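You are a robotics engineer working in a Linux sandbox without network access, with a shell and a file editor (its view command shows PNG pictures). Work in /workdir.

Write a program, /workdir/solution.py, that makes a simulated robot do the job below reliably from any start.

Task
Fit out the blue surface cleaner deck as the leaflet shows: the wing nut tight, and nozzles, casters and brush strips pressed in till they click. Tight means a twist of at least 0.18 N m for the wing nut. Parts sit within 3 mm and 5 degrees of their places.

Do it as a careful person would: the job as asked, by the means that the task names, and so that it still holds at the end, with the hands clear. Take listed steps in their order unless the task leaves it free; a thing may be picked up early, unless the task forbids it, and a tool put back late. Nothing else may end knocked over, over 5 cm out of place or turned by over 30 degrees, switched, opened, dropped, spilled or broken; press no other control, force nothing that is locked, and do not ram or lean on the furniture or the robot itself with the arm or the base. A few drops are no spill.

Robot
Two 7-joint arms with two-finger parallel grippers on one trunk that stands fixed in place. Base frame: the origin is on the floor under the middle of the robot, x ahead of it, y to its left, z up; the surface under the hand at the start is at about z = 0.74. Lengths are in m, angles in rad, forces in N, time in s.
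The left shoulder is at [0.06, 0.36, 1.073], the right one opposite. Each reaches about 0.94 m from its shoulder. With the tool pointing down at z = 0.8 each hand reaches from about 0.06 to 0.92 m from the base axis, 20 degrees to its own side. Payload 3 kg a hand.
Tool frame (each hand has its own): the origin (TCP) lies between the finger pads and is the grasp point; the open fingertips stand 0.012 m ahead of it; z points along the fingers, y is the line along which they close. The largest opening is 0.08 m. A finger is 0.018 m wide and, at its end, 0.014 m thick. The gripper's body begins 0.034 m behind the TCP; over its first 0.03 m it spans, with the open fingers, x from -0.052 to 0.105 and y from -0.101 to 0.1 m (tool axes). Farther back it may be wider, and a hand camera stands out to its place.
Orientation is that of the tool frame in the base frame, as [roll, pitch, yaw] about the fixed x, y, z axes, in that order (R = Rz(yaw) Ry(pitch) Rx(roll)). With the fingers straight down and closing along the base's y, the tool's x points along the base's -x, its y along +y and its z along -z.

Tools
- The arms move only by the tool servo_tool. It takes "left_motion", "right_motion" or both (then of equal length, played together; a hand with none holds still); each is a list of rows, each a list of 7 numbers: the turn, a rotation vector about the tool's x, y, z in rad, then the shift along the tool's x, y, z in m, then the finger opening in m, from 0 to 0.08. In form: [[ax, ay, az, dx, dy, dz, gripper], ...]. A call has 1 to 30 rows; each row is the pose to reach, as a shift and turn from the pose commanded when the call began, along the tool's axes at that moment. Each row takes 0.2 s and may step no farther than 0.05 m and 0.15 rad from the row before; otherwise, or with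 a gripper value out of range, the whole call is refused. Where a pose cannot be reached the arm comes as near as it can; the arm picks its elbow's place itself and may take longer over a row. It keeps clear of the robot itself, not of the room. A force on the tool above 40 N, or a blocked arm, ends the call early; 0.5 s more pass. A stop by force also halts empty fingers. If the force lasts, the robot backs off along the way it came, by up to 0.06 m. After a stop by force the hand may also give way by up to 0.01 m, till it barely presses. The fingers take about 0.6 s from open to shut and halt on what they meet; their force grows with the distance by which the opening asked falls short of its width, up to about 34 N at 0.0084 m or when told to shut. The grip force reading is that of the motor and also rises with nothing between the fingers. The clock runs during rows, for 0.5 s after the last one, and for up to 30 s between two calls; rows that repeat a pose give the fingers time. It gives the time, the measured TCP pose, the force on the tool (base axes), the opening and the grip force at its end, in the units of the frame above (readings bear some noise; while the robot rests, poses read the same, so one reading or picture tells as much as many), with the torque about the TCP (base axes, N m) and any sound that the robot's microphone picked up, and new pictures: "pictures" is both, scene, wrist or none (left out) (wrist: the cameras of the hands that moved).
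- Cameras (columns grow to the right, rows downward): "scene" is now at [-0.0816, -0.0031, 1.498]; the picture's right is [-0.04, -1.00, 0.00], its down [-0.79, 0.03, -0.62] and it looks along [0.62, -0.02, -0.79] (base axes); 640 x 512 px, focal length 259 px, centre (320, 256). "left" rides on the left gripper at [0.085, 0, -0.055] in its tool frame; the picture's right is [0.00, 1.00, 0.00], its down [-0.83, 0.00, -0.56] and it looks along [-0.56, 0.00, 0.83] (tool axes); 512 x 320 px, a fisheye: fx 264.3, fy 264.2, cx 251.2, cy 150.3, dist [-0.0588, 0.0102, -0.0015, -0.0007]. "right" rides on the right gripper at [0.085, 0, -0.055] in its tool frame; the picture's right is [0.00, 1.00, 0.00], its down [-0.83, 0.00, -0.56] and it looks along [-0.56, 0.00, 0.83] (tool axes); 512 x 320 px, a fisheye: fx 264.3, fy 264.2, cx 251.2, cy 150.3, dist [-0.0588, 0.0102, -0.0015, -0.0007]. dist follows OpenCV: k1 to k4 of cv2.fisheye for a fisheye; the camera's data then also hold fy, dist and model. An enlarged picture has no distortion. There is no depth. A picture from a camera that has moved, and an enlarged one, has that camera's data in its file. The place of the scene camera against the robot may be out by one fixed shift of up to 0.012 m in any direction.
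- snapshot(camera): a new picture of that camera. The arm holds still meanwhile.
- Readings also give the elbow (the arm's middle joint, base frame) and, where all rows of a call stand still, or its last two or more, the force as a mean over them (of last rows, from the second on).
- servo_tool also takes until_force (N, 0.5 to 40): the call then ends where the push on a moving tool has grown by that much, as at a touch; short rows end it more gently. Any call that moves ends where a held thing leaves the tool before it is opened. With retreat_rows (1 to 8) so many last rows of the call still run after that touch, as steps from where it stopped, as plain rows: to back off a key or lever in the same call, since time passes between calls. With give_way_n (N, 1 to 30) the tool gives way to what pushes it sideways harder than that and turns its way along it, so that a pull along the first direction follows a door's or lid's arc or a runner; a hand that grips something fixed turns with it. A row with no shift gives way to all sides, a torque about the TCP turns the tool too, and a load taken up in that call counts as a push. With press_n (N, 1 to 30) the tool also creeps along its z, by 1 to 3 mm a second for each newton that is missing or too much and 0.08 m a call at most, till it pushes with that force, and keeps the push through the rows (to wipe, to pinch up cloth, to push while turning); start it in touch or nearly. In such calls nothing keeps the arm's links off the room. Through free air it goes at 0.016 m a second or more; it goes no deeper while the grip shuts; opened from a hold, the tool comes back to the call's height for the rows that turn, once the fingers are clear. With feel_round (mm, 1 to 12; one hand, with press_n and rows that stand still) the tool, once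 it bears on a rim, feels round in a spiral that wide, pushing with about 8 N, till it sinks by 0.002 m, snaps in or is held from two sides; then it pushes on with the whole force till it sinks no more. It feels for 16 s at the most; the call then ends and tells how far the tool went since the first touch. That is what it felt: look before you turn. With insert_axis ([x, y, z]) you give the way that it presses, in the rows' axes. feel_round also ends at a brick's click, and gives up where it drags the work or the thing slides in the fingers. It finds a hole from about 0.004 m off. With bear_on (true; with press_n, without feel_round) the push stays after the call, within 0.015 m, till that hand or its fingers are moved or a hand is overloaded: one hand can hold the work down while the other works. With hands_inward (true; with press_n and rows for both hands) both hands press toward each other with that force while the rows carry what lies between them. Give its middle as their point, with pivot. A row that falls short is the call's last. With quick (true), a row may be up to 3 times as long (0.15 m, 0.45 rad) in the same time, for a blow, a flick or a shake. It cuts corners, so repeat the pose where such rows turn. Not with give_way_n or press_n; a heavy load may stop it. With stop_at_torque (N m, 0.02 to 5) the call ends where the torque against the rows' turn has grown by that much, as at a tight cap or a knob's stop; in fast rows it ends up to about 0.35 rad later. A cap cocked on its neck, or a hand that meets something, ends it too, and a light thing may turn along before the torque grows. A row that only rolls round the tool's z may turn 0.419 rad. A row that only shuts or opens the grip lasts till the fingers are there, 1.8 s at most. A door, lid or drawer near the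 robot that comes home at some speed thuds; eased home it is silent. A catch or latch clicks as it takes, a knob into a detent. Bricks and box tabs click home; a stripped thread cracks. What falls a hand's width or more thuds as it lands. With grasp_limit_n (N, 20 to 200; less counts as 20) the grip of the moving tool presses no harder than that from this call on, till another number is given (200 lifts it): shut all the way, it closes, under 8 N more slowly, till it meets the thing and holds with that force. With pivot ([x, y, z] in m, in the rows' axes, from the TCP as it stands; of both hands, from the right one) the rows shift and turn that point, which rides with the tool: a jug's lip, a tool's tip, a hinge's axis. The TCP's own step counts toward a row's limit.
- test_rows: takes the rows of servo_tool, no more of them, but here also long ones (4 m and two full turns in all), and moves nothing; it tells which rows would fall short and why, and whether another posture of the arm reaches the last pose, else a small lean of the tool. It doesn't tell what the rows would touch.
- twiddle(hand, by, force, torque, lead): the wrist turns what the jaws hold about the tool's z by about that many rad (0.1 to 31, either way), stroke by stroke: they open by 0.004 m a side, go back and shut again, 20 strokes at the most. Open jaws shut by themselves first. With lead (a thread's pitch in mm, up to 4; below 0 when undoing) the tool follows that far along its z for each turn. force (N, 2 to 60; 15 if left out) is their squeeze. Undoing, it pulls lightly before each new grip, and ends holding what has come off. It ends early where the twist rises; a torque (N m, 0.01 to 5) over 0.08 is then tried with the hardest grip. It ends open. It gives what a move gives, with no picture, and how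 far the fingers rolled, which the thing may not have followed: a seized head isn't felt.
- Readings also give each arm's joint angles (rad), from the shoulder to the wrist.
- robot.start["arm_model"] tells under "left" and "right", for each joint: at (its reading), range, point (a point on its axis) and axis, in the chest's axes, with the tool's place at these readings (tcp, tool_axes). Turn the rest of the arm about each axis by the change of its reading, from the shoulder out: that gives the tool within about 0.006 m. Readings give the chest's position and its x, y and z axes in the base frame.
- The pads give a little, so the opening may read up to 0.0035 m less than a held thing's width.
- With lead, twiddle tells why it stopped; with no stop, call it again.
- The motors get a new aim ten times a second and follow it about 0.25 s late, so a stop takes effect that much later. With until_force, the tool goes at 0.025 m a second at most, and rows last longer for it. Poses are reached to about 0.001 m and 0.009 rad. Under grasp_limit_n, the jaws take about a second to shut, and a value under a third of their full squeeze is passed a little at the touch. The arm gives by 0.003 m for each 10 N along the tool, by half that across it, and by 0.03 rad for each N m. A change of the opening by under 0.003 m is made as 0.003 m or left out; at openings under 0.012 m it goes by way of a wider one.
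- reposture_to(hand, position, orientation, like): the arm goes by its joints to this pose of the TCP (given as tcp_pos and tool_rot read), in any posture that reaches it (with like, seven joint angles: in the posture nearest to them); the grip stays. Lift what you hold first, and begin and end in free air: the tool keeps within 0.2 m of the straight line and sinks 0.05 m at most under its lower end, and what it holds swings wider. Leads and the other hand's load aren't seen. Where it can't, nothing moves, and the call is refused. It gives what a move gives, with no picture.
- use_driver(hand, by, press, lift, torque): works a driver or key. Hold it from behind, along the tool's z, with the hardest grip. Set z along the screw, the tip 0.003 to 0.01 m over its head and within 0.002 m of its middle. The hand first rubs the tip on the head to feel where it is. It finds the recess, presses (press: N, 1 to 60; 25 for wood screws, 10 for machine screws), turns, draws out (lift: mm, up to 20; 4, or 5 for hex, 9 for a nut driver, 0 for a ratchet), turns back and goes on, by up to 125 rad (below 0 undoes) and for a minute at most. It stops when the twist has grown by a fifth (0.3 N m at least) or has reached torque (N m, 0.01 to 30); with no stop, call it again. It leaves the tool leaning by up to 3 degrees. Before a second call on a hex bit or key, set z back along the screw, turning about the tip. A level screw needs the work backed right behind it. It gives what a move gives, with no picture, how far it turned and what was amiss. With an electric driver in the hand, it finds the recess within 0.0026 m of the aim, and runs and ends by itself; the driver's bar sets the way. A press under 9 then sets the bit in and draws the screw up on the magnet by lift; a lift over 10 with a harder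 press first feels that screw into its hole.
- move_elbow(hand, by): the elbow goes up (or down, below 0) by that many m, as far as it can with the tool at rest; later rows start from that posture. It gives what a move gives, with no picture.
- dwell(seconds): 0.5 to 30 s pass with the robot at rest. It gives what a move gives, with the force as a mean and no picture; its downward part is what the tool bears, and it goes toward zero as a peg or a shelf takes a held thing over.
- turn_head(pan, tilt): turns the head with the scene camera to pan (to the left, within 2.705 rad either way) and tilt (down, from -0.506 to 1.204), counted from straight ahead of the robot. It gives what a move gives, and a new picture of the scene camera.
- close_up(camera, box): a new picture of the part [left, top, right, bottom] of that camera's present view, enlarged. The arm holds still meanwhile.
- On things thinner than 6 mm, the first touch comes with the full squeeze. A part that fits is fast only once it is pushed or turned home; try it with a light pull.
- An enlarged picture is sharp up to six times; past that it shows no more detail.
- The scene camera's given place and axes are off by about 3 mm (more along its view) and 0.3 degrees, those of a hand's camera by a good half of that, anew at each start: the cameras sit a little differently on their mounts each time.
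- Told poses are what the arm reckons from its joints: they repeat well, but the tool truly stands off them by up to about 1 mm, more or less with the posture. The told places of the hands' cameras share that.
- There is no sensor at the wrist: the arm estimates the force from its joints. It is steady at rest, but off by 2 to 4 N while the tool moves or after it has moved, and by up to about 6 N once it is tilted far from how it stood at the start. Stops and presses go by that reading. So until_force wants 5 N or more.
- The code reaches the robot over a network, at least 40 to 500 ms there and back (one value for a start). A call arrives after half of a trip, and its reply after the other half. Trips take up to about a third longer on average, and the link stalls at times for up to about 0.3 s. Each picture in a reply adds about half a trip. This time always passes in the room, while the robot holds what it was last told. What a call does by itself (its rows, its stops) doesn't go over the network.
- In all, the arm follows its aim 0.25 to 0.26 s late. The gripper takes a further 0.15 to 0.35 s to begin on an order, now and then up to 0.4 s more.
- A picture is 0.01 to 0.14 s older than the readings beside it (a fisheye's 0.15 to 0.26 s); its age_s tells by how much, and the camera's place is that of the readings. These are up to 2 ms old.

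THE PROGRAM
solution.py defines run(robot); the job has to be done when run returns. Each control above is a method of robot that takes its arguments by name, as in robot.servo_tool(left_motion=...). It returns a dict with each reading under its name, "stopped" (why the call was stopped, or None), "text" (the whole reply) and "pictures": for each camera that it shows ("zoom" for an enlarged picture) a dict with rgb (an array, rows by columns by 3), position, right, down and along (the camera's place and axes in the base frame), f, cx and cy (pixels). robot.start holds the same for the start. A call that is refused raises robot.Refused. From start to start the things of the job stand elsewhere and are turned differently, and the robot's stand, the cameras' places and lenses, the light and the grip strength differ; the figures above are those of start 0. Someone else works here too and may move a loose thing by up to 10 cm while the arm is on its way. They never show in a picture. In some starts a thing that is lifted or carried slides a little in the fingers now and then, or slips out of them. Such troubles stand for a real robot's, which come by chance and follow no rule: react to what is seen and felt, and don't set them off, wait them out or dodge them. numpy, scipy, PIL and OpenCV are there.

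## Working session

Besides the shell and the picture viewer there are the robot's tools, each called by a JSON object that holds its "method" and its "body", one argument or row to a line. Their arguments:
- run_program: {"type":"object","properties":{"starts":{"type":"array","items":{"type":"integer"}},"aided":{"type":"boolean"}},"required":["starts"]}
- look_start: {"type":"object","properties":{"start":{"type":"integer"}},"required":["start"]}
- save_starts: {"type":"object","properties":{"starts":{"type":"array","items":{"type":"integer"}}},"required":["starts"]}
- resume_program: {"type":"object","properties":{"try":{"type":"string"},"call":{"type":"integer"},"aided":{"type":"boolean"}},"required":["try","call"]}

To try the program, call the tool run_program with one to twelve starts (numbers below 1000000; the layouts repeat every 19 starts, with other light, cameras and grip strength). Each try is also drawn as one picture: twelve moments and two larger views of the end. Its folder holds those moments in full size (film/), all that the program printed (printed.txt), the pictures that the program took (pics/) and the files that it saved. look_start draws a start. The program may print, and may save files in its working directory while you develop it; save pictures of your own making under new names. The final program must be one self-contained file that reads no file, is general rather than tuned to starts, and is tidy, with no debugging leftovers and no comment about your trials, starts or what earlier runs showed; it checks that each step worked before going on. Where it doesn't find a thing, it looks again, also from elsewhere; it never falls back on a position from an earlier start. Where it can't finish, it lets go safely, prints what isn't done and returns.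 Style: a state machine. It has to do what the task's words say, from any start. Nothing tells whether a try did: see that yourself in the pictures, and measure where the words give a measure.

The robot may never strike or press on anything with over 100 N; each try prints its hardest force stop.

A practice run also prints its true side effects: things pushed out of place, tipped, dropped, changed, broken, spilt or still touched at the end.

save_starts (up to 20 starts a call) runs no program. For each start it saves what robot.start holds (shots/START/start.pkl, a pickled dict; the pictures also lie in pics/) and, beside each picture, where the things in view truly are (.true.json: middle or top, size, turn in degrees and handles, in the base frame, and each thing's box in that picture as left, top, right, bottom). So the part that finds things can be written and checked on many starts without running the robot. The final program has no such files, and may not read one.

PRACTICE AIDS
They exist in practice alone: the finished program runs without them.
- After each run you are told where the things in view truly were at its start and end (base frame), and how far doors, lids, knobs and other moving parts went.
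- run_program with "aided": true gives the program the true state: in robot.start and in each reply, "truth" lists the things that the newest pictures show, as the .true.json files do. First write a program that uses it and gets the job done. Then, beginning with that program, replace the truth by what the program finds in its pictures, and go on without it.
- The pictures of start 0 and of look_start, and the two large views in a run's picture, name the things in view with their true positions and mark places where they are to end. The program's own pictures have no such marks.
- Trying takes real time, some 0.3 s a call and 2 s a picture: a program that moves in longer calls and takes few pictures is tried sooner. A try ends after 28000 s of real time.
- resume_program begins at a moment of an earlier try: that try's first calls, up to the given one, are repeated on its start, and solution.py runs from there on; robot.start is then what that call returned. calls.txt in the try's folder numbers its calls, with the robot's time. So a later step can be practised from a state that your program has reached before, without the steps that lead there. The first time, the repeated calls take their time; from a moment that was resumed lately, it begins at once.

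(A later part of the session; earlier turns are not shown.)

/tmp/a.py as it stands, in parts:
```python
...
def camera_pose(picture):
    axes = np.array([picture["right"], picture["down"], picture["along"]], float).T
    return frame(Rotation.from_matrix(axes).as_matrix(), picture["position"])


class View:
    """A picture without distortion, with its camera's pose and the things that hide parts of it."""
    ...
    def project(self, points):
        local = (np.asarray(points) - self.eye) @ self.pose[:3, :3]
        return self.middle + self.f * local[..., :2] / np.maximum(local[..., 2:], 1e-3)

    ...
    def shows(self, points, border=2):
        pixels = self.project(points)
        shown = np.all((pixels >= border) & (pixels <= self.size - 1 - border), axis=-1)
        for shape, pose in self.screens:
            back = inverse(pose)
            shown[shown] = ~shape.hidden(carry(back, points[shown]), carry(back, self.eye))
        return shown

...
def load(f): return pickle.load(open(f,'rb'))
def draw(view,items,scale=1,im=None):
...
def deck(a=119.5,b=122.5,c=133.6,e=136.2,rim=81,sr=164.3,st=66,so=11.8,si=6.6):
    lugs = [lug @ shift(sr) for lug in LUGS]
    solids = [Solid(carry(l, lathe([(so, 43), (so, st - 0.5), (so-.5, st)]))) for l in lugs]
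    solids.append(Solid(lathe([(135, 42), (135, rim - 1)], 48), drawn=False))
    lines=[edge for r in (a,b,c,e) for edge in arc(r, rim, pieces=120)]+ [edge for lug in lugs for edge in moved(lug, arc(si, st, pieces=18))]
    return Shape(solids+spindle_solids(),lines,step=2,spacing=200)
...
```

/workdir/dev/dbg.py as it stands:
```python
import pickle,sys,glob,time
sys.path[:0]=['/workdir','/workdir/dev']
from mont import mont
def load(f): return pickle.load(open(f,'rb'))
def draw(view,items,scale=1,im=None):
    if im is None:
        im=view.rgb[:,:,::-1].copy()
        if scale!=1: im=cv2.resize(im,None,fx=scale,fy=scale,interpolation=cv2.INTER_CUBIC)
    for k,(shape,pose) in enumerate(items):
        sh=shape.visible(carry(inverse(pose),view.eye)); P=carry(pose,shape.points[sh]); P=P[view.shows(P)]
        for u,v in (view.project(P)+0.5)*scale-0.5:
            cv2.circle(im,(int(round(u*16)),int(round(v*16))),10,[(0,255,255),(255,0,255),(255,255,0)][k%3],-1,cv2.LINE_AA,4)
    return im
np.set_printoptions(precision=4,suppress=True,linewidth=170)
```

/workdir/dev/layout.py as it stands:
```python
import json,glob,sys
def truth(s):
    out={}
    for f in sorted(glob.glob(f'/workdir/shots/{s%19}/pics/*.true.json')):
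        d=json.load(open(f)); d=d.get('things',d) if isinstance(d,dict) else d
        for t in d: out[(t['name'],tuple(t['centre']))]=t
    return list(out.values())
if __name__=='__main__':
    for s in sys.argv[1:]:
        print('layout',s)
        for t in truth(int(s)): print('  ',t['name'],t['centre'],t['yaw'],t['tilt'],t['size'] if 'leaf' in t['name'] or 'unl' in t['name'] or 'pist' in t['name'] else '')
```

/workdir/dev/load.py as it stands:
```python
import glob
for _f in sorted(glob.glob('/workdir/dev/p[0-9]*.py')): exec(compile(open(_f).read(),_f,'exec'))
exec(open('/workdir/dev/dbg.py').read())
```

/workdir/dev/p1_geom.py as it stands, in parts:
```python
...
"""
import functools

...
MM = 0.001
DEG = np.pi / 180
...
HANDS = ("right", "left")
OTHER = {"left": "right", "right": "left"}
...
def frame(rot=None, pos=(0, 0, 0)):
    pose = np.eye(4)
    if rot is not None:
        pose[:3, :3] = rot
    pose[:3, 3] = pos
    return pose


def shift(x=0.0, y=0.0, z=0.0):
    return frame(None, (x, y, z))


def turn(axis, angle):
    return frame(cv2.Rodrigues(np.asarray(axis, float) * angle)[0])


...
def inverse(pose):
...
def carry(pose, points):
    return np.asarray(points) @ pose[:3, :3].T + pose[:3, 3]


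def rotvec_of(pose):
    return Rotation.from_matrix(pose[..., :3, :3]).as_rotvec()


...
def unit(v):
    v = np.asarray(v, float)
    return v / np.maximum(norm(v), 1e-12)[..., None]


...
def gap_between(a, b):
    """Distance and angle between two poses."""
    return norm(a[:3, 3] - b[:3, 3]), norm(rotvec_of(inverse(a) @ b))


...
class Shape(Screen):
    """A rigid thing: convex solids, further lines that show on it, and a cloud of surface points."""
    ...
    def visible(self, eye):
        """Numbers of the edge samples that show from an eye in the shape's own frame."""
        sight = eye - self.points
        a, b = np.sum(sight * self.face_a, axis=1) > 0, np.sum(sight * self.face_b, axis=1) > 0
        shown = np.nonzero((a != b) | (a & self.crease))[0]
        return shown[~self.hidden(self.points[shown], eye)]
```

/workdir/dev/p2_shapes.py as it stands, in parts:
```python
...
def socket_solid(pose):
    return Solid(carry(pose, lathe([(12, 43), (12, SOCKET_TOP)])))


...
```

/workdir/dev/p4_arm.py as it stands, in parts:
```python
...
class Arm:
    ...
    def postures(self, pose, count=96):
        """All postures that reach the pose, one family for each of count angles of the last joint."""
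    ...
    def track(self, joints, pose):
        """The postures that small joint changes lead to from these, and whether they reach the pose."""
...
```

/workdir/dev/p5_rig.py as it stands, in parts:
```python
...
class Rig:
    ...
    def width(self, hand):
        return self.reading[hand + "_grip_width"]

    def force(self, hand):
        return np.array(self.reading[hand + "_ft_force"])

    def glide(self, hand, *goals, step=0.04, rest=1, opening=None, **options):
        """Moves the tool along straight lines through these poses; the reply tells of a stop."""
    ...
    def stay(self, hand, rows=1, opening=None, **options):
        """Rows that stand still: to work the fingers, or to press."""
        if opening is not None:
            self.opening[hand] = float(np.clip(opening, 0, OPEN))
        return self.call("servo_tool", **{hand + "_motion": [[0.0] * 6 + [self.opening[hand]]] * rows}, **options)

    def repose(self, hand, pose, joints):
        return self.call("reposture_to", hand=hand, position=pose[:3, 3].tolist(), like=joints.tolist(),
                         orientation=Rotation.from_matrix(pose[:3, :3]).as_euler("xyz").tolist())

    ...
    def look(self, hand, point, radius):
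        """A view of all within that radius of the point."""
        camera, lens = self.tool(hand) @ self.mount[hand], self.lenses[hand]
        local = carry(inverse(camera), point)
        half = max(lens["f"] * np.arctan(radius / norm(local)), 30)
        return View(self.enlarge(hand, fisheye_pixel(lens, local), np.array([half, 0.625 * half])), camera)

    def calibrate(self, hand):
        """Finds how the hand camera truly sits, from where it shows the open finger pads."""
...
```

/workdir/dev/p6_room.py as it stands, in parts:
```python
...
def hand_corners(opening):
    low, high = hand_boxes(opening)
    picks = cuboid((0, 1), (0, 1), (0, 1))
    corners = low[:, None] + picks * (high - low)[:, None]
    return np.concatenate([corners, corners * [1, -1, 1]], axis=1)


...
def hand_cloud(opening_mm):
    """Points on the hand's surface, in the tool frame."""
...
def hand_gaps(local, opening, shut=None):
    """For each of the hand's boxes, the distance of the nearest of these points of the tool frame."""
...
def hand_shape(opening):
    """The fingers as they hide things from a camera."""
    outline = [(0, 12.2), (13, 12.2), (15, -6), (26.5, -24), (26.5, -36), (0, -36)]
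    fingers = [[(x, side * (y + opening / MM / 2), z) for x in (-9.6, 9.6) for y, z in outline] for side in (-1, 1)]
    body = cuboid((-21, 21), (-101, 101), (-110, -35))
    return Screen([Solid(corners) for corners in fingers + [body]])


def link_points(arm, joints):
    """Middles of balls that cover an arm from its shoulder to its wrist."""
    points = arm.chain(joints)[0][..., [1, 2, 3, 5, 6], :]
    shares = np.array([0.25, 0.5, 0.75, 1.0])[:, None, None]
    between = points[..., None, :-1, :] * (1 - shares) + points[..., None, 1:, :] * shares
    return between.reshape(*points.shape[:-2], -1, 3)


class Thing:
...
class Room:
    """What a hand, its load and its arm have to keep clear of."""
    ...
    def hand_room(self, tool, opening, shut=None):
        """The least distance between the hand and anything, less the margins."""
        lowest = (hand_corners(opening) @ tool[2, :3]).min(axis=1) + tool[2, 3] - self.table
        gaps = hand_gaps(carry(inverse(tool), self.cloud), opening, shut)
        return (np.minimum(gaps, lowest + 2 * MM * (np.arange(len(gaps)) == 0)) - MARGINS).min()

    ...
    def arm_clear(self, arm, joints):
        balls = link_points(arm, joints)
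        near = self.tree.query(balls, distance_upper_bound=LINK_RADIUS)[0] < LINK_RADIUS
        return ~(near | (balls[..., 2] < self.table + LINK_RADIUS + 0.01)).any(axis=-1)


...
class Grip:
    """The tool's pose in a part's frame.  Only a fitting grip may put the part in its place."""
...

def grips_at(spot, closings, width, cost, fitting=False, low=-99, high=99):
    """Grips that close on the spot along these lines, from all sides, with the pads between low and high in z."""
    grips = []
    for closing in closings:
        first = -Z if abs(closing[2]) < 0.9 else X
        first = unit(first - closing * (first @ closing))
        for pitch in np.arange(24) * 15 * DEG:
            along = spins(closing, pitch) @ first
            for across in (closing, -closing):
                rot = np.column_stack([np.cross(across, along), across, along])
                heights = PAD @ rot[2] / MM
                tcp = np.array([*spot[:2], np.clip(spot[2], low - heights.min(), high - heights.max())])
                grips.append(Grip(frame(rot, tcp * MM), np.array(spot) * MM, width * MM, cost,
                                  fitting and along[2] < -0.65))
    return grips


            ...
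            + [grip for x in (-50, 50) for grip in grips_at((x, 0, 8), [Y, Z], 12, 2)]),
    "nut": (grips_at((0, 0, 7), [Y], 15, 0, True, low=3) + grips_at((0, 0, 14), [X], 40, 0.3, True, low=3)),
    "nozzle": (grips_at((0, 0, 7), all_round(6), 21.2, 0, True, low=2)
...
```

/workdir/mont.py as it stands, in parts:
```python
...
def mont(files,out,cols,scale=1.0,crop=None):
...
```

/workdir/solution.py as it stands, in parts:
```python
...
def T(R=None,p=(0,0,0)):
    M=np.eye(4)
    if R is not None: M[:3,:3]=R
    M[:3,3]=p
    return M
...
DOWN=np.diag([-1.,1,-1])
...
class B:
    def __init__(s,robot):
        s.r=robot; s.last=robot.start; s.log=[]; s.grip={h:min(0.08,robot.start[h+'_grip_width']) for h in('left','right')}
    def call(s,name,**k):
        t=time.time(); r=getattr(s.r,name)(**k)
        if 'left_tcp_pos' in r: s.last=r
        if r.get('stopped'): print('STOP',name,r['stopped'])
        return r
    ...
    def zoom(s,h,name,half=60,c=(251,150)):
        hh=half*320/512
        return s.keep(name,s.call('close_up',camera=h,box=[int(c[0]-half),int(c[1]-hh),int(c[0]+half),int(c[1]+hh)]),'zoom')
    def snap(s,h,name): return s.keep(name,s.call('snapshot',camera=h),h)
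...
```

```bash
cd /workdir; cat > dev/p7_plan.py <<'E'


# ---------------------------------------------------------------- planning

HOVER = 0.06


def tilt_of(tool):
    return np.arccos(np.clip(-tool[2, 2], -1, 1))


def backed(tool, distance):
    return tool @ shift(z=-distance)


def raised(pose, height):
    return shift(z=height) @ pose


class Visit:
    """A hand at a part: its grip, its pose there, and the pose and posture from which it comes."""

    def __init__(self, hand, grip, tool, opening, hover, joints, cost):
        self.hand, self.grip, self.tool, self.opening = hand, grip, tool, opening
        self.hover, self.joints, self.cost = hover, joints, cost


class Handover:
    def __init__(self, giver, taker, cost):
        self.giver, self.taker, self.cost = giver, taker, cost


class Planner:
    """Finds how one part gets to its seat.  The seats are the poses that count as its place."""

    def __init__(self, arms, room, kind, seats, rise):
        self.arms, self.room, self.kind, self.seats, self.rise = arms, room, kind, seats, rise
        self.shape, self.known, self.takers = SHAPES[kind], {}, {}

    def posture(self, hand, poses):
        """Strain and posture at the first pose, from which the arm can follow on through the others."""
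        arm = self.arms[hand]
        joints = arm.postures(poses[-1])
        if not len(joints):
            return None
        strain = arm.strain(joints)
        best = np.argsort(strain)[:12:2]
        joints, strain = joints[best], strain[best]
        good = self.room.arm_clear(arm, joints)
        for pose in poses[-2::-1]:
            joints, reached = arm.track(joints, pose)
            good &= reached
        if not good.any():
            return None
        strain = np.where(good, np.maximum(strain, arm.strain(joints)), np.inf)
        return strain.min(), joints[strain.argmin()]

    def straddles(self, grip, opening):
        """Whether the pads, and nothing else of the hand, meet the part."""
        local = carry(inverse(grip.pose), self.shape.cloud)
        spot = carry(inverse(grip.pose), grip.spot)
        gaps = hand_gaps(local, opening, grip.width + 1.5 * MM)
        return abs(spot[0]) < 8 * MM and -6 * MM < spot[2] < 10 * MM and gaps[:3].min() > 0 and gaps[3:].min() > 3 * MM

    def picks(self, part, hands=HANDS):
        """The ways to take the part from where it lies, best first."""
        visits, support = [], carry(part, self.shape.corners)[:, 2].min()
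        for grip in GRIPS[self.kind]:
            tool = part @ grip.pose
            if tilt_of(tool) > 53 * DEG or abs(tool[2, 1]) > 0.15:
                continue
            tips = carry(tool, hand_corners(grip.width + 8 * MM)[0])[:, 2].min()
            tool = raised(tool, max(support + 1.2 * MM - tips, 0))
            grip = Grip(inverse(part) @ tool, grip.spot, grip.width, grip.cost, grip.fitting)
            for play, cost in ((16 * MM, 0), (10 * MM, 0.3), (6 * MM, 1)):
                opening = grip.width + play
                room = self.room.hand_room(tool, opening, grip.width)
                if room > 0 and self.straddles(grip, opening):
                    break
            else:
                continue
            if not all(self.room.hand_room(backed(tool, back), opening) > 0 for back in (0.015, 0.035, HOVER)):
                continue
            cost += grip.cost + (tilt_of(tool) / (45 * DEG)) ** 2
            for hand in hands:
                found = self.posture(hand, [backed(tool, HOVER), tool])
                if found:
                    visits.append(Visit(hand, grip, tool, opening, backed(tool, HOVER), found[1], cost + found[0]))
        return sorted(visits, key=lambda visit: visit.cost)

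    def setting(self, hand, grip, part, rise):
        """The visit that sets the part down from above at that pose, if there is room and reach."""
        tool, opening = part @ grip.pose, min(grip.width + 10 * MM, OPEN)
        key = (hand, grip.width, *np.round(tool[:3].ravel(), 4) + 0.0)
        if key not in self.known:
            self.known[key] = None
            poses = [tool, raised(tool, rise / 2), raised(tool, rise), backed(tool, 0.02), backed(tool, 0.045)]
            found = self.posture(hand, [raised(tool, rise), backed(tool, 0.045), tool])
            if found and all(self.room.hand_room(pose, opening, grip.width) > 0 for pose in poses):
                self.known[key] = found
        found = self.known[key]
        return found and Visit(hand, grip, tool, opening, raised(tool, rise), found[1],
                               found[0] + grip.cost + 2 * (tilt_of(tool) / (30 * DEG)) ** 2)

    def seating(self, hand, grip):
        """The best way to put the part in its place with this grip."""
        visits = [self.setting(hand, grip, seat, self.rise) for seat in self.seats] if grip.fitting else []
        return min(filter(None, visits), key=lambda visit: visit.cost, default=None)

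    def seatings(self, hand):
        if hand not in self.takers:
            grips = [grip for grip in GRIPS[self.kind] if grip.fitting and self.straddles(grip, grip.width + 10 * MM)]
            self.takers[hand] = sorted(filter(None, (self.seating(hand, grip) for grip in grips)),
                                       key=lambda visit: visit.cost)
        return self.takers[hand]

    @staticmethod
    def between_hands(giving, taking):
        """The room that two hands on one part leave each other, as one comes and the other goes."""
        room = np.inf
        for moving, still in ((taking, giving), (giving, taking)):
            cloud = carry(inverse(moving.pose) @ still.pose, hand_cloud(round(still.width / MM)))
            for back in (0, 0.012, 0.03):
                gaps = hand_gaps(cloud + back * Z, moving.width + 9 * MM, moving.width)
                room = min(room, (gaps - MARGINS).min())
                if room <= 0:
                    return room
        return room

    def meeting(self, giver, giving, taking):
        """Where in free air both arms hold the part at ease."""
        taker = OTHER[giver]
        across = unit((backed(taking.pose, 0.2) - backed(giving.pose, 0.2))[:3, 3])
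        down = giving.pose[:3, 2] + taking.pose[:3, 2] + 0.01 * giving.pose[:3, 0]
        down = unit(down - across * (down @ across))
        side = self.arms[taker].side * Y
        level = frame(np.column_stack([side, -Z, np.cross(side, -Z)]) @ np.array([across, down, np.cross(across, down)]))
        level = level @ shift(*-(giving.spot + taking.spot) / 2)
        best = None
        for roll, pitch, yaw in itertools.product((0, -25, 25), (0, -25, -50), (0, -35, 35)):
            part = (shift(0.47, 0, self.room.table + 0.24) @ turn(Z, yaw * DEG) @ turn(X, roll * DEG)
                    @ turn(Y, pitch * DEG) @ level)
            give, take = part @ giving.pose, part @ taking.pose
            gives = self.posture(giver, [give, backed(give, HOVER), give])
            if not gives or (best and gives[0] >= best.cost):
                continue
            takes = self.posture(taker, [backed(take, HOVER), take])
            if not takes or (best and gives[0] + takes[0] >= best.cost):
                continue
            apart = cKDTree(link_points(self.arms[giver], gives[1])).query(link_points(self.arms[taker], takes[1]))[0]
            if apart.min() > 2.4 * LINK_RADIUS and all(self.room.hand_room(tool, OPEN) > 0.015 for tool in (give, take)):
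                best = Handover(Visit(giver, giving, give, giving.width + 9 * MM, give, gives[1], 0),
                                Visit(taker, taking, take, taking.width + 12 * MM, backed(take, HOVER), takes[1], 0),
                                gives[0] + takes[0])
        return best

    def handover(self, hand, grip, limit=np.inf):
        """The best way to pass the part to the other hand, in a grip with which that can seat it."""
        options = []
        for seating in self.seatings(OTHER[hand]):
            if seating.cost + 1.5 >= limit or (options and seating.cost > min(options)[0]):
                break
            room = self.between_hands(grip, seating.grip)
            if room > 0:
                options.append((seating.cost + 1.5 + max(1 - room / (2 * MM), 0), len(options), seating.grip))
        best = None
        for cost, _, taking in sorted(options)[:4]:
            if cost >= limit:
                break
            meeting = self.meeting(hand, grip, taking)
            if meeting and cost + meeting.cost / 2 < limit:
                best, limit = meeting, cost + meeting.cost / 2
                best.cost = limit
        return best

    def onward(self, hand, grip, limit=np.inf):
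        """What a hand that holds the part should do with it: seat it or hand it over."""
        seating = self.seating(hand, grip)
        if seating and seating.cost < limit:
            return self.handover(hand, grip, seating.cost - 1) or seating
        return self.handover(hand, grip, limit)

    def best_pick(self, picks, limit=12):
        """The pick that leads to the seat in the easiest way, with the cost of all that."""
        best = None
        for pick in picks[:24]:
            onward = pick.cost < limit and self.onward(pick.hand, pick.grip, limit - pick.cost)
            if onward:
                best, limit = pick, pick.cost + onward.cost
        return best, limit
E
sed -i 's/^import functools$/import functools\nimport itertools/' dev/p1_geom.py
cat > dev/truthworld.py <<'E'
KINDS={'ball bearing':'bearing','spray bar':'bar','wing nut':'nut','cleaner nozzle':'nozzle','stem caster':'caster','brush strip':'strip','cleaner deck':'deck','parts block':'block'}
def thing_of(t):
    k=KINDS.get(t['name'])
    if not k: return None
    yaw,tilt=t['yaw']*DEG,t['tilt']*DEG
    R=turn(Z,yaw)@turn(X,tilt)
    if k=='nozzle' and t['tilt']>45: R=turn(Z,yaw-np.pi/2)@turn(X,tilt)
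    if k=='strip': R=turn(Z,yaw+STRIPYAW)
    if k=='block': R=turn(Z,yaw+np.pi/2)
    if k=='deck': return Thing(k,shift(*t['centre'][:2],0.74)@R)
    return Thing(k,shift(*t['centre'])@R@shift(*-SHAPES[k].centre))
STRIPYAW=np.pi/2
E
cat > /tmp/t.py <<'E'
exec(open('/workdir/dev/load.py').read()); exec(open('/workdir/dev/truthworld.py').read())
from layout import truth
ims=[]
for s in (0,12):
    st=load(f'/workdir/shots/{s}/start.pkl'); p=st['pictures']['scene']; V=View(p,camera_pose(p))
    th=[t for t in map(thing_of,truth(s)) if t]
    im=draw(V,[(t.shape,t.pose) for t in th],4); ims.append(im[180*4:330*4,170*4:490*4])
mont(ims,'/workdir/v/a.png',1)
E
python /tmp/t.py
```

```text
(no output)
```

View /workdir/v/a.png

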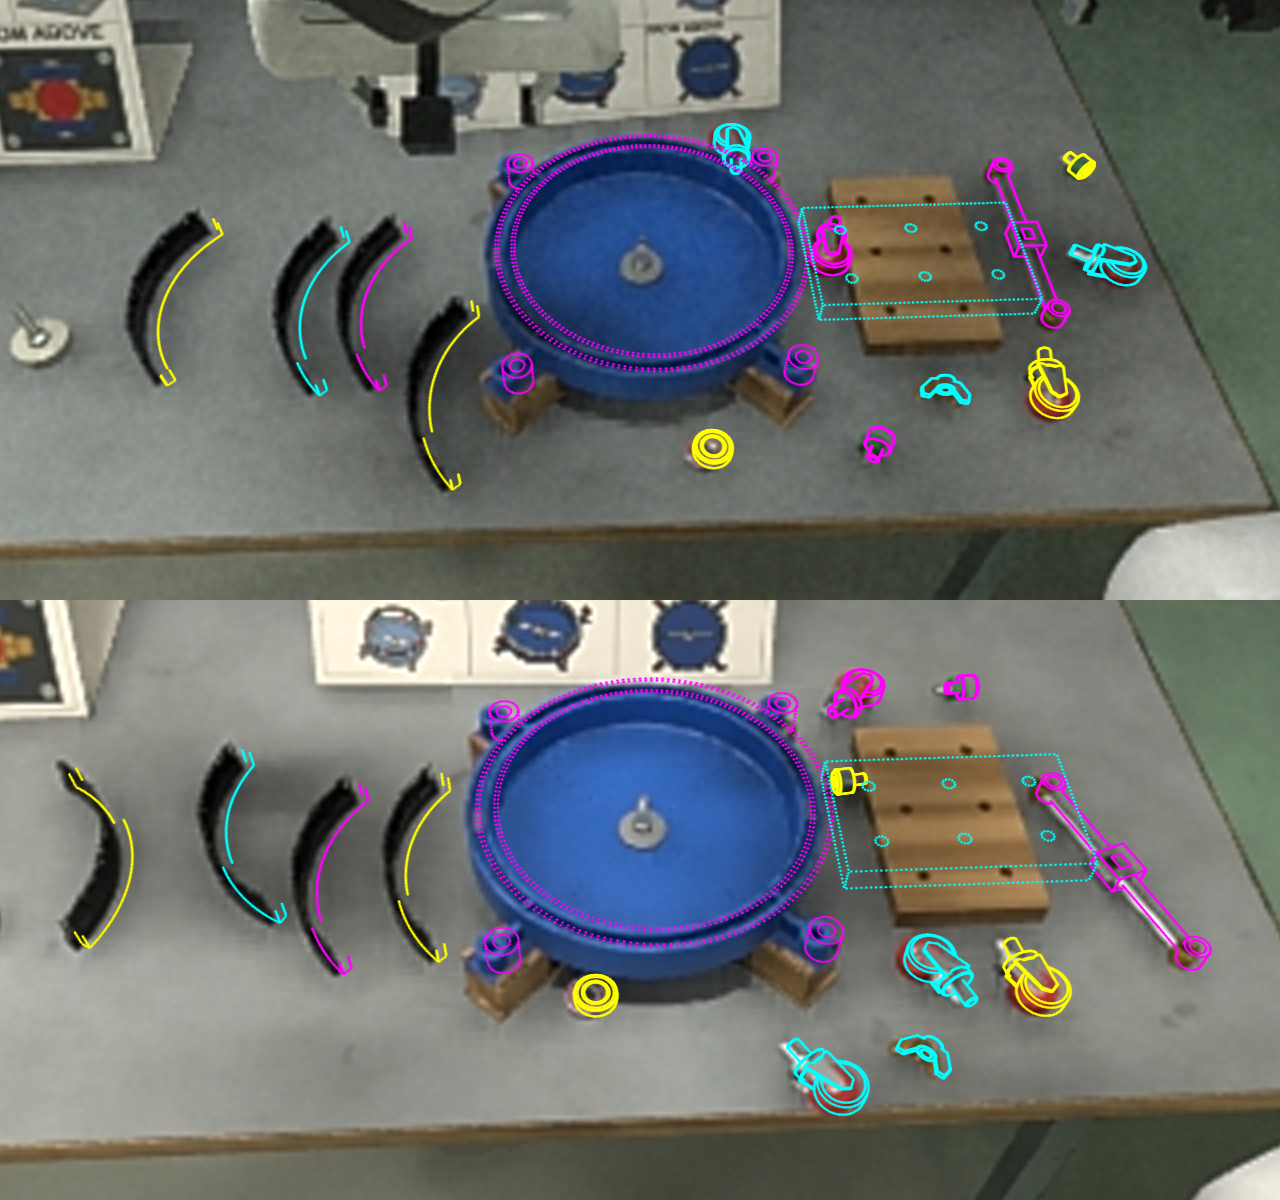

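```bash
cd /workdir; sed -i "s/    if k=='block': R=turn(Z,yaw+np.pi\/2)\n//" dev/truthworld.py; python - <<'E'
s=open('/workdir/dev/truthworld.py').read()
s=s.replace("    if k=='block': R=turn(Z,yaw+np.pi/2)\n","")
open('/workdir/dev/truthworld.py','w').write(s)
E
cat > build.py <<'E'
import glob,sys
parts=sorted(glob.glob('/workdir/dev/p[0-9]*.py'))+['/workdir/dev/'+a for a in sys.argv[1:]]
open('/workdir/solution.py','w').write(''.join(open(p).read() for p in parts))
E
cat > dev/exp0.py <<'E'

import pickle,time
np.set_printoptions(precision=4,suppress=True,linewidth=170)
def draw(view,items):
    im=view.rgb[:,:,::-1].copy()
    for k,(shape,pose) in enumerate(items):
        sh=shape.visible(carry(inverse(pose),view.eye)); P=carry(pose,shape.points[sh]); P=P[view.shows(P)]
        for u,v in view.project(P): cv2.circle(im,(int(round(u*16)),int(round(v*16))),10,[(0,255,255),(255,0,255),(255,255,0)][k%3],-1,cv2.LINE_AA,4)
    return im
SOCK=Shape([socket_solid(np.eye(4))],arc(6.1,SOCKET_TOP,pieces=18),step=0.7)
class E:
    def __init__(s,robot,layout):
        s.rig=Rig(robot); s.things=[t for t in map(thing_of,layout) if t]; s.n=0
        s.deck=[t for t in s.things if t.kind=='deck'][0]
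        s.things.append(Thing('leaflet',shift(*(s.deck.pose[:3,3]+[0.2,0,0]))))
        call=s.rig.call
        def logged(c,**k):
            t=s.rig.reading['clock']; r=call(c,**k)
            if c!='close_up':
                o={a:b for a,b in k.items() if 'motion' not in a and a not in('position','orientation','like')}
                h=k.get('hand') or ('left' if 'left_motion' in k else 'right')
                extra=[l for l in r['text'].split('\n') if not l.startswith(('left_','right_','chest','head','clock'))]
                print('   ',c,h,o,'dt %.1f'%(r['clock']-t),'z %.4f'%r[h+'_tcp_pos'][2],'F',r[h+'_ft_force'],'Tz',r[h+'_ft_torque'][2],'w',r[h+'_grip_width'],r[h+'_grasp_force'],'STOP' if r['stopped'] else '',r['stopped'] or '',extra)
            return r
        s.rig.call=logged
    def room(s,*but): return Room(0.74,[t.cloud() for t in s.things if t not in but])
    def save(s,name,view,items):
        s.n+=1; cv2.imwrite('%02d_%s.png'%(s.n,name),draw(view,items)); view.slopes={}
        pickle.dump(dict(rgb=view.rgb,f=view.f,cx=view.middle[0]+.5,cy=view.middle[1]+.5,pose=view.pose,items=[p for _,p in items],tool={h:s.rig.tool(h) for h in HANDS},w={h:s.rig.width(h) for h in HANDS}),open('%02d_%s.pkl'%(s.n,name),'wb'))
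    def travel(s,h,pose,joints):
        rig=s.rig; T=rig.tool(h); H=0.97
        if T[2,3]<H-0.02: rig.glide(h,raised(T,H-T[2,3]))
        top=raised(pose,max(0,H-pose[2,3])); q,ok=rig.arms[h].track(joints[None],top)
        q0=rig.joints(h); rig.repose(h,top,q[0]); print('      dq max %.2f'%np.abs(q[0]-q0).max(),'got-like',rig.joints(h)-q[0],'err',gap_between(rig.tool(h),top))
        if top[2,3]>pose[2,3]: rig.glide(h,pose); print('      hover q-like',rig.joints(h)-joints)
    def park(s,h):
        a=s.rig.arms[h]; T=shift(0.38,0.55*a.side,1.08)@DOWN; Q=a.postures(T); s.travel(h,T,Q[a.strain(Q).argmin()])
    def view(s,h,p,r):
        v=s.rig.look(h,p,r); v.screens=[(hand_shape(s.rig.width(k)),s.rig.tool(k)) for k in HANDS]; return v
    def seats(s,kind,k=0):
        D=s.deck.pose; allround=[turn(Z,a*15*DEG) for a in range(24)]; two=[np.eye(4),turn(Z,np.pi)]
        if kind=='bearing': return [D@shift(z=.052)@t for t in allround],0.052
        if kind=='bar': return [D@shift(z=.061)@t for t in two],0.043
        if kind=='nut': return [D@shift(z=.077)@t for t in allround],0.03
        if kind=='nozzle': return [D@shift(.092*(-1)**k,0,.079)@t for t in allround],0.03
        if kind=='caster': return [D@LUGS[k]@shift(.165,0,.066)@inverse(LUGS[k])],0.04
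        if kind=='strip': return [D@turn(Z,k*np.pi/2)@shift(z=.070)],0.03
    def in_hand(s,h,th,guess,name):
        rig=s.rig; T=rig.tool(h); P=T@inverse(guess.pose)
        v=s.view(h,carry(P,th.shape.centre),min(th.shape.radius,0.07)+0.008)
        f=Fit(th.shape,P,[v],[.03,.15,.05,.003,.0005,.003],(4,2,1,.6),axes=T)
        d=inverse(T)@f.pose@inverse(P)@T
        print('  in hand',name,'score %.2f'%f.score,'shift',(carry(inverse(T),carry(f.pose,th.shape.centre))-carry(inverse(T),carry(P,th.shape.centre)))/MM,'rot',rotvec_of(d)/DEG)
        s.save(name,v,[(th.shape,f.pose)])
        return Grip(inverse(f.pose)@T,guess.spot,guess.width,guess.cost,guess.fitting)
    def pick(s,th,k=0,hands=HANDS):
        rig=s.rig; t=time.time(); P=Planner(rig.arms,s.room(th),th.kind,*s.seats(th.kind,k))
        picks=P.picks(th.pose,hands); t1=time.time(); pick,c=P.best_pick(picks)
        print('PICK',th.kind,len(picks),'cost',c,'t',t1-t,time.time()-t1)
        h=pick.hand; print('  ',h,'tilt',tilt_of(pick.tool)/DEG,'spot',pick.grip.spot,'x',pick.tool[:3,0],'open',pick.opening)
        s.travel(h,pick.hover,pick.joints)
        v=s.view(h,th.centre,min(th.shape.radius,0.1)+0.015); v.screens.append((s.deck.shape,s.deck.pose))
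        f=Fit(th.shape,th.pose,[v],[.01,.01,.1,.005,.005,.0005],(6,3,1.5,.8))
        print('  fit score %.2f'%f.score,(carry(f.pose,th.shape.centre)-th.centre)/MM,rotvec_of(f.pose@inverse(th.pose))/DEG); s.save(th.kind,v,[(th.shape,f.pose)])
        th.pose=f.pose; tool=th.pose@pick.grip.pose; tool[2,3]=pick.tool[2,3]
        rig.glide(h,backed(tool,0.02),opening=pick.opening,rest=3)
        rig.glide(h,tool,until_force=10); print('      at',(inverse(tool)@rig.tool(h))[:3,3]/MM)
        rig.stay(h,opening=0); g=Grip(inverse(th.pose)@rig.tool(h),pick.grip.spot,pick.grip.width,pick.grip.cost,pick.grip.fitting)
        rig.glide(h,backed(tool,0.02),backed(tool,HOVER),step=0.02)
        return P,h,s.in_hand(h,th,g,'held')
    def hand_over(s,th,M):
        rig=s.rig; a,b=M.giver,M.taker
        print('HANDOVER',a.hand,'z',a.tool[:3,2],'taker z',b.tool[:3,2],'spot',b.grip.spot,'room',Planner.between_hands(a.grip,b.grip),'taker in part',b.grip.pose[:3,:3].T)
        s.travel(a.hand,a.tool,a.joints); g=s.in_hand(a.hand,th,a.grip,'giver')
        s.travel(b.hand,b.hover,b.joints)
        P=rig.tool(a.hand)@inverse(g.pose); v=s.view(b.hand,carry(P,th.shape.centre),th.shape.radius+0.012)
        f=Fit(th.shape,P,[v],[.02]*3+[.002]*3,(4,2,1,.6)); print('  taker sees %.2f'%f.score,(carry(f.pose,th.shape.centre)-carry(P,th.shape.centre))/MM,rotvec_of(f.pose@inverse(P))/DEG); s.save('taker',v,[(th.shape,f.pose)])
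        tool=f.pose@b.grip.pose
        rig.glide(b.hand,backed(tool,0.03),opening=b.opening,rest=3); rig.glide(b.hand,tool,until_force=10); print('      at',(inverse(tool)@rig.tool(b.hand))[:3,3]/MM)
        rig.stay(b.hand,opening=0); print('   giver force',rig.force(a.hand))
        rig.stay(a.hand,opening=a.opening); rig.glide(a.hand,backed(rig.tool(a.hand),0.02),backed(rig.tool(a.hand),0.08),step=0.02)
        g=s.in_hand(b.hand,th,b.grip,'taken'); s.park(a.hand)
        return b.hand,g
    def bring(s,th,k=0,hands=HANDS):
        rig=s.rig; P,h,g=s.pick(th,k,hands); o=P.onward(h,g)
        if isinstance(o,Handover): h,g=s.hand_over(th,o); o=P.seating(h,g)
        print('SEAT',h,'tilt',tilt_of(o.tool)/DEG,'x',o.tool[:3,0]); seat=o.tool@inverse(g.pose)
        s.travel(h,o.hover,o.joints); g=s.in_hand(h,th,g,'over')
        if th.kind in('bearing','bar','nut'): shape,T=SHAPES['spindle'],s.deck.pose
        elif th.kind=='caster': shape,T=SOCK,seat@shift(z=-.066)
        elif th.kind=='nozzle': shape,T=SHAPES['bar'],s.deck.pose@shift(z=.061)
        else: shape,T=SHAPES['deck'],s.deck.pose
        c=carry(seat,[.128,0,0]) if th.kind=='strip' else seat[:3,3]
        v=s.view(h,c+[0,0,0.012],0.09 if th.kind=='strip' else 0.04); v.screens.append((th.shape,rig.tool(h)@inverse(g.pose)))
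        if th.kind=='nut': v.screens.append((SHAPES['bar'],s.deck.pose@shift(z=.061)))
        f=Fit(shape,T,[v],[.002,.002,.005,.003,.003,.0005],(3,1.5,.8)); print('  target %.2f'%f.score,(f.pose[:3,3]-T[:3,3])/MM); s.save('target',v,[(shape,f.pose)])
        return h,g,f.pose@inverse(T)@seat,P.rise
    def find(s,kind,i=0): return [t for t in s.things if t.kind==kind][i]
    def height(s,h,g,seat): 
        d=inverse(seat)@s.rig.tool(h)@inverse(g.pose); print('   part over seat',d[:3,3]/MM,rotvec_of(d)/DEG); return d[2,3]
    def leave(s,h,g,th,seat,name='left'):
        rig=s.rig; rig.stay(h,opening=g.width+0.01); T=rig.tool(h); rig.glide(h,backed(T,0.02),backed(T,0.06),step=0.02)
        v=s.view(h,carry(seat,th.shape.centre),min(th.shape.radius,.09)+0.015); f=Fit(th.shape,seat,[v],[.03,.03,.2,.001,.001,.003],(4,2,1)); d=inverse(seat)@f.pose
        print('  left at %.2f'%f.score,d[:3,3]/MM,rotvec_of(d)/DEG); s.save(name,v,[(th.shape,f.pose)]); th.pose=seat
E
python - <<'E'
import sys; sys.path.insert(0,'/workdir/dev')
from layout import truth
L=[{k:t[k] for k in('name','centre','yaw','tilt')} for t in truth(0)]
open('/workdir/dev/lay0.py','w').write('LAYOUT=%r\n'%L)
E
cat > dev/exp1.py <<'E'

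def run(robot):
    s=E(robot,LAYOUT); rig=s.rig
    for h in HANDS:
        m=rig.mount[h].copy(); f=rig.calibrate(h); print(h,'cal',f.score,(rig.mount[h]-m)[:3,3]/MM)
    s.park('left')
    for kind in('bearing','bar'):
        th=s.find(kind); h,g,seat,rise=s.bring(th)
        rig.glide(h,raised(seat,rise-0.012)@g.pose,step=0.01,rest=2); s.height(h,g,seat)
        rig.glide(h,raised(seat,-0.002)@g.pose,until_force=8); s.height(h,g,seat)
        rig.stay(h,8,press_n=10); s.height(h,g,seat)
        s.leave(h,g,th,seat)
    th=s.find('nut'); h,g,seat,rise=s.bring(th)
    rig.glide(h,raised(seat,0.016)@g.pose,step=0.01,rest=2); s.height(h,g,seat)
    rig.glide(h,raised(seat,0.0)@g.pose,until_force=8); s.height(h,g,seat)
    print('grip',repr(g.pose),repr(seat))
E
python build.py truthworld.py lay0.py exp0.py exp1.py
cat > /tmp/t.py <<'E'
exec(open('/workdir/solution.py').read())
class R: start=pickle.load(open('/workdir/shots/0/start.pkl','rb'))
s=E(R,LAYOUT)
for th in s.things:
    if th.kind in GRIPS:
        t=time.time(); P=Planner(s.rig.arms,s.room(th),th.kind,*s.seats(th.kind,0))
        picks=P.picks(th.pose); t1=time.time(); pick,c=P.best_pick(picks)
        print(th.kind,th.centre,len(picks),'cost %.1f'%c,'t %.1f %.1f'%(t1-t,time.time()-t1),pick and (pick.hand,round(tilt_of(pick.tool)/DEG),pick.grip.spot,type(P.onward(pick.hand,pick.grip)).__name__))
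E
python /tmp/t.py
```

```text
bearing [ 0.351 -0.113  0.744] 18 cost 2.8 t 1.3 6.6 ('left', 30, array([0.   , 0.   , 0.005]), 'Visit')
bar [ 0.569 -0.439  0.749] 26 cost 0.0 t 0.4 0.2 ('right', 0, array([0.   , 0.   , 0.008]), 'Visit')
nut [ 0.401 -0.32   0.747] 16 cost 12.0 t 0.2 8.2 None
nozzle [ 0.668 -0.521  0.75 ] 19 cost 1.8 t 0.2 2.8 ('right', 15, array([ 0.   ,  0.   , -0.007]), 'Handover')
nozzle [ 0.345 -0.249  0.75 ] 8 cost 2.1 t 0.2 5.1 ('left', 15, array([ 0.   ,  0.   , -0.007]), 'Handover')
caster [ 0.699 -0.168  0.753] 0 cost 12.0 t 0.2 0.0 None
caster [ 0.401 -0.412  0.753] 13 cost 3.4 t 0.2 1.5 ('right', 13, array([ 0.  ,  0.  , -0.01]), 'Handover')
caster [ 0.564 -0.251  0.753] 0 cost 12.0 t 0.3 0.0 None
caster [ 0.536 -0.506  0.753] 14 cost 2.4 t 0.2 1.7 ('right', 13, array([ 0.  ,  0.  , -0.01]), 'Handover')
strip [0.415 0.113 0.758] 2 cost 9.7 t 0.6 1.1 ('left', 45, array([0.1036, 0.0752, 0.016 ]), 'Handover')
strip [0.514 0.182 0.758] 92 cost 0.1 t 0.9 0.5 ('left', 0, array([0.128, 0.   , 0.016]), 'Visit')
strip [0.51  0.238 0.758] 101 cost 0.1 t 0.9 0.5 ('left', 0, array([0.128, 0.   , 0.016]), 'Visit')
strip [0.526 0.368 0.758] 67 cost 0.1 t 0.6 0.5 ('left', 0, array([0.128, 0.   , 0.016]), 'Visit')
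```

```bash
cd /workdir; cat > /tmp/t.py <<'E'
exec(open('/workdir/solution.py').read())
class R: start=pickle.load(open('/workdir/shots/0/start.pkl','rb'))
s=E(R,LAYOUT)
th=s.find('nut')
P=Planner(s.rig.arms,s.room(th),th.kind,*s.seats(th.kind,0))
picks=P.picks(th.pose)
tk=P.seatings('left'); print(len(tk),[(t.grip.width,round(tilt_of(t.tool)/DEG)) for t in tk])
for p in picks:
    print(p.hand,p.grip.pose[:3,2],p.grip.pose[:3,0],p.grip.pose[:3,3]/MM,np.array([P.between_hands(p.grip,t.grip) for t in tk if t.grip.width<.02])/MM)
    g=p.grip;t=[t for t in tk if t.grip.width<.02][0].grip
    print('    ',(hand_gaps(carry(inverse(t.pose)@g.pose,hand_cloud(40)),.024,.015)/MM).round(1))
E
python /tmp/t.py
```

```text
24 [(0.015, 0), (0.015, 0), (0.04, 0), (0.04, 0), (0.015, 15), (0.015, 15), (0.015, 15), (0.015, 15), (0.04, 15), (0.04, 15), (0.04, 15), (0.04, 15), (0.015, 30), (0.015, 30), (0.015, 30), (0.015, 30), (0.04, 30), (0.04, 30), (0.04, 30), (0.04, 30), (0.015, 45), (0.015, 45), (0.04, 45), (0.04, 45)]
right [-0.     -0.9659  0.2588] [-0.      0.2588  0.9659] [ 0.      7.8422 14.    ] [-5. -5. -5. -5. -5. -5. -5. -5. -5. -5. -4. -4.]
     [11.  10.   9.   0.   0.  33.3 51.7 59.7 61.3 32.3 42.3]
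right [-0.     -0.9659  0.2588] [ 0.     -0.2588 -0.9659] [ 0.      7.8422 14.    ] [-4. -4. -4. -4. -4. -4. -4. -4. -4. -4. -4. -4.]
     [11.  10.   9.   0.  31.4 33.3 51.7 59.7 61.1 68.4 70.3]
right [-0.    -0.866  0.5  ] [0.    0.5   0.866] [ 0.     8.794 14.   ] [-4. -4. -4. -4. -4. -4. -4. -4. -4. -4. -4. -4.]
     [11.  10.  10.5  0.  10.5 31.3 55.8 69.8 59.3 61.8 71.6]
left [ 0.     -0.9659 -0.2588] [ 0.     -0.2588  0.9659] [ 0.      7.8422 14.7543] [-8. -8. -8. -8. -8. -8. -8. -8. -8. -8. -5. -5.]
     [11.   6.6  0.   0.   0.  17.  30.8 38.5 20.5  0.   0. ]
left [ 0.     -0.9659 -0.2588] [-0.      0.2588 -0.9659] [ 0.      7.8422 14.7543] [-5. -5. -5. -5. -5. -5. -5. -5. -5. -5. -5. -5.]
     [11.   6.6  0.   0.   0.  19.9 30.8 38.5 25.8 37.  40.4]
left [-0. -1.  0.] [-0. -0. -1.] [ 0.      5.9285 14.    ] [-4. -4. -4. -4. -4. -4. -4. -4. -4. -4. -4. -4.]
     [11.   6.9  1.4  0.  15.1 33.1 40.5 48.4 42.2 55.2 55.2]
left [-0. -1.  0.] [0. 0. 1.] [ 0.      5.9285 14.    ] [-5. -5. -5. -5. -5. -5. -5. -5. -5. -5. -4. -4.]
     [11.   6.9  1.4  0.   0.  33.3 40.5 48.4 43.5  3.9 12.1]
right [-0. -1.  0.] [-0. -0. -1.] [ 0.      5.9285 14.    ] [-4. -4. -4. -4. -4. -4. -4. -4. -4. -4. -4. -4.]
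     [11.   6.9  1.4  0.  15.1 33.1 40.5 48.4 42.2 55.2 55.2]
right [-0. -1.  0.] [0. 0. 1.] [ 0.      5.9285 14.    ] [-5. -5. -5. -5. -5. -5. -5. -5. -5. -5. -4. -4.]
     [11.   6.9  1.4  0.   0.  33.3 40.5 48.4 43.5  3.9 12.1]
right [ 0.     -0.9659 -0.2588] [ 0.     -0.2588  0.9659] [ 0.      7.8422 14.7543] [-8. -8. -8. -8. -8. -8. -8. -8. -8. -8. -5. -5.]
     [11.   6.6  0.   0.   0.  17.  30.8 38.5 20.5  0.   0. ]
right [ 0.     -0.9659 -0.2588] [-0.      0.2588 -0.9659] [ 0.      7.8422 14.7543] [-5. -5. -5. -5. -5. -5. -5. -5. -5. -5. -5. -5.]
     [11.   6.6  0.   0.   0.  19.9 30.8 38.5 25.8 37.  40.4]
left [-0.    -0.866 -0.5  ] [ 0.     0.5   -0.866] [ 0.      8.794  16.8076] [-5. -5. -5. -5. -5. -5. -8. -8. -8. -8. -8. -8.]
     [11.   7.3  0.   0.   0.   4.5 19.8 27.5  8.4  8.5 18.9]
left [-0.    -0.866 -0.5  ] [-0.    -0.5    0.866] [ 0.      8.794  16.8076] [-8. -8. -8. -8. -8. -8. -8. -8. -8. -8. -8. -8.]
     [11.   7.3  0.   0.   0.   7.  19.8 27.5  7.   0.   0. ]
left [-0.     -0.7071 -0.7071] [-0.      0.7071 -0.7071] [ 0.      8.7192 17.92  ] [-8. -8. -8. -8. -8. -8. -8. -8. -8. -8. -8. -8.]
     [11.   9.1  0.   0.   0.   2.6  9.7 16.5  3.   0.   0. ]
right [-0.    -0.866 -0.5  ] [ 0.     0.5   -0.866] [ 0.      8.794  16.8076] [-5. -5. -5. -5. -5. -5. -8. -8. -8. -8. -8. -8.]
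     [11.   7.3  0.   0.   0.   4.5 19.8 27.5  8.4  8.5 18.9]
right [-0.    -0.866 -0.5  ] [-0.    -0.5    0.866] [ 0.      8.794  16.8076] [-8. -8. -8. -8. -8. -8. -8. -8. -8. -8. -8. -8.]
     [11.   7.3  0.   0.   0.   7.  19.8 27.5  7.   0.   0. ]
```

```bash
cd /workdir; python - <<'E'
s=open('dev/p6_room.py').read()
s=s.replace("low=-99, high=99):","low=-99, high=99, step=15):").replace("np.arange(24) * 15 * DEG","np.arange(0, 360, step) * DEG")
s=s.replace('''    "nut": (grips_at((0, 0, 7), [Y], 15, 0, True, low=3) + grips_at((0, 0, 14), [X], 40, 0.3, True, low=3)),''','''    "nut": (grips_at((0, 0, 8), [Y], 15, 0, True, low=4) + grips_at((0, 0, 14), [X], 40, 0.3, True, low=3)
            + grips_at((0, 0, 10), [X], 40, 0, step=7.5)),''')
open('dev/p6_room.py','w').write(s)
E
python build.py truthworld.py lay0.py exp0.py exp1.py; cat > /tmp/t.py <<'E'
exec(open('/workdir/solution.py').read())
class R: start=pickle.load(open('/workdir/shots/0/start.pkl','rb'))
s=E(R,LAYOUT)
for th in s.things:
    if th.kind in ('nut',):
        t=time.time(); P=Planner(s.rig.arms,s.room(th),th.kind,*s.seats(th.kind,0))
        picks=P.picks(th.pose); t1=time.time(); pick,c=P.best_pick(picks)
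        print(th.kind,th.centre,len(picks),'cost %.1f'%c,'t %.1f %.1f'%(t1-t,time.time()-t1),pick and (pick.hand,round(tilt_of(pick.tool)/DEG),pick.grip.spot,type(P.onward(pick.hand,pick.grip)).__name__))
E
python /tmp/t.py
```

```text
nut [ 0.401 -0.32   0.747] 47 cost 12.0 t 0.4 7.1 None
```

```bash
cd /workdir; cat > /tmp/t.py <<'E'
exec(open('/workdir/solution.py').read())
class R: start=pickle.load(open('/workdir/shots/0/start.pkl','rb'))
s=E(R,LAYOUT)
th=s.find('nut')
P=Planner(s.rig.arms,s.room(th),th.kind,*s.seats(th.kind,0))
picks=P.picks(th.pose)
tk=P.seatings('left')
for i,p in enumerate(picks):
  if p.grip.pose[2,2]>0.2:
    print(i,p.hand,'%.1f'%p.cost,p.grip.pose[:3,2],p.grip.pose[:3,0],p.grip.pose[:3,3]/MM,np.array([P.between_hands(p.grip,t.grip) for t in tk if t.grip.width<.02][:2])/MM)
    g=p.grip;t=[t for t in tk if t.grip.width<.02][0].grip
    print('    ',(hand_gaps(carry(inverse(t.pose)@g.pose,hand_cloud(40)),.024,.015)/MM).round(1))
E
python /tmp/t.py
```

```text
0 right 0.4 [-0.     -0.9659  0.2588] [-0.      0.2588  0.9659] [ 0.      7.8422 10.    ] [-5. -5.]
     [11.  10.4 12.3  0.   0.  38.3 55.6 64.  65.6 36.4 45.5]
1 right 0.4 [-0.     -0.9239  0.3827] [-0.      0.3827  0.9239] [ 0.     8.444 10.   ] [-4. -4.]
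     [11.  10.2 14.   0.   3.9 37.2 59.9 69.2 65.2 51.  60.4]
2 right 0.4 [-0.     -0.9659  0.2588] [ 0.     -0.2588 -0.9659] [ 0.      7.8422 10.    ] [-3.606 -3.606]
     [11.  10.4 12.3  0.4 36.4 38.3 55.6 64.  64.  73.4 75.1]
3 right 0.5 [-0.    -0.866  0.5  ] [0.    0.5   0.866] [ 0.     8.794 10.   ] [-4. -4.]
     [11.  10.  12.9  0.  15.5 36.3 59.3 74.2 64.3 65.7 75. ]
8 right 0.7 [-0.     -0.9659  0.2588] [-0.      0.2588  0.9659] [ 0.      7.8422 14.    ] [-5. -5.]
     [11.  10.   9.5  0.   0.  34.3 52.5 60.6 62.3 33.1 42.9]
9 right 0.7 [-0.     -0.9659  0.2588] [ 0.     -0.2588 -0.9659] [ 0.      7.8422 14.    ] [-4. -4.]
     [11.  10.   9.5  0.  32.4 34.3 52.5 60.6 61.6 69.4 71.2]
14 right 0.8 [-0.    -0.866  0.5  ] [0.    0.5   0.866] [ 0.     8.794 14.   ] [-4. -4.]
     [11.  10.  10.9  0.  11.5 32.3 56.5 70.7 60.3 62.6 72.3]
```

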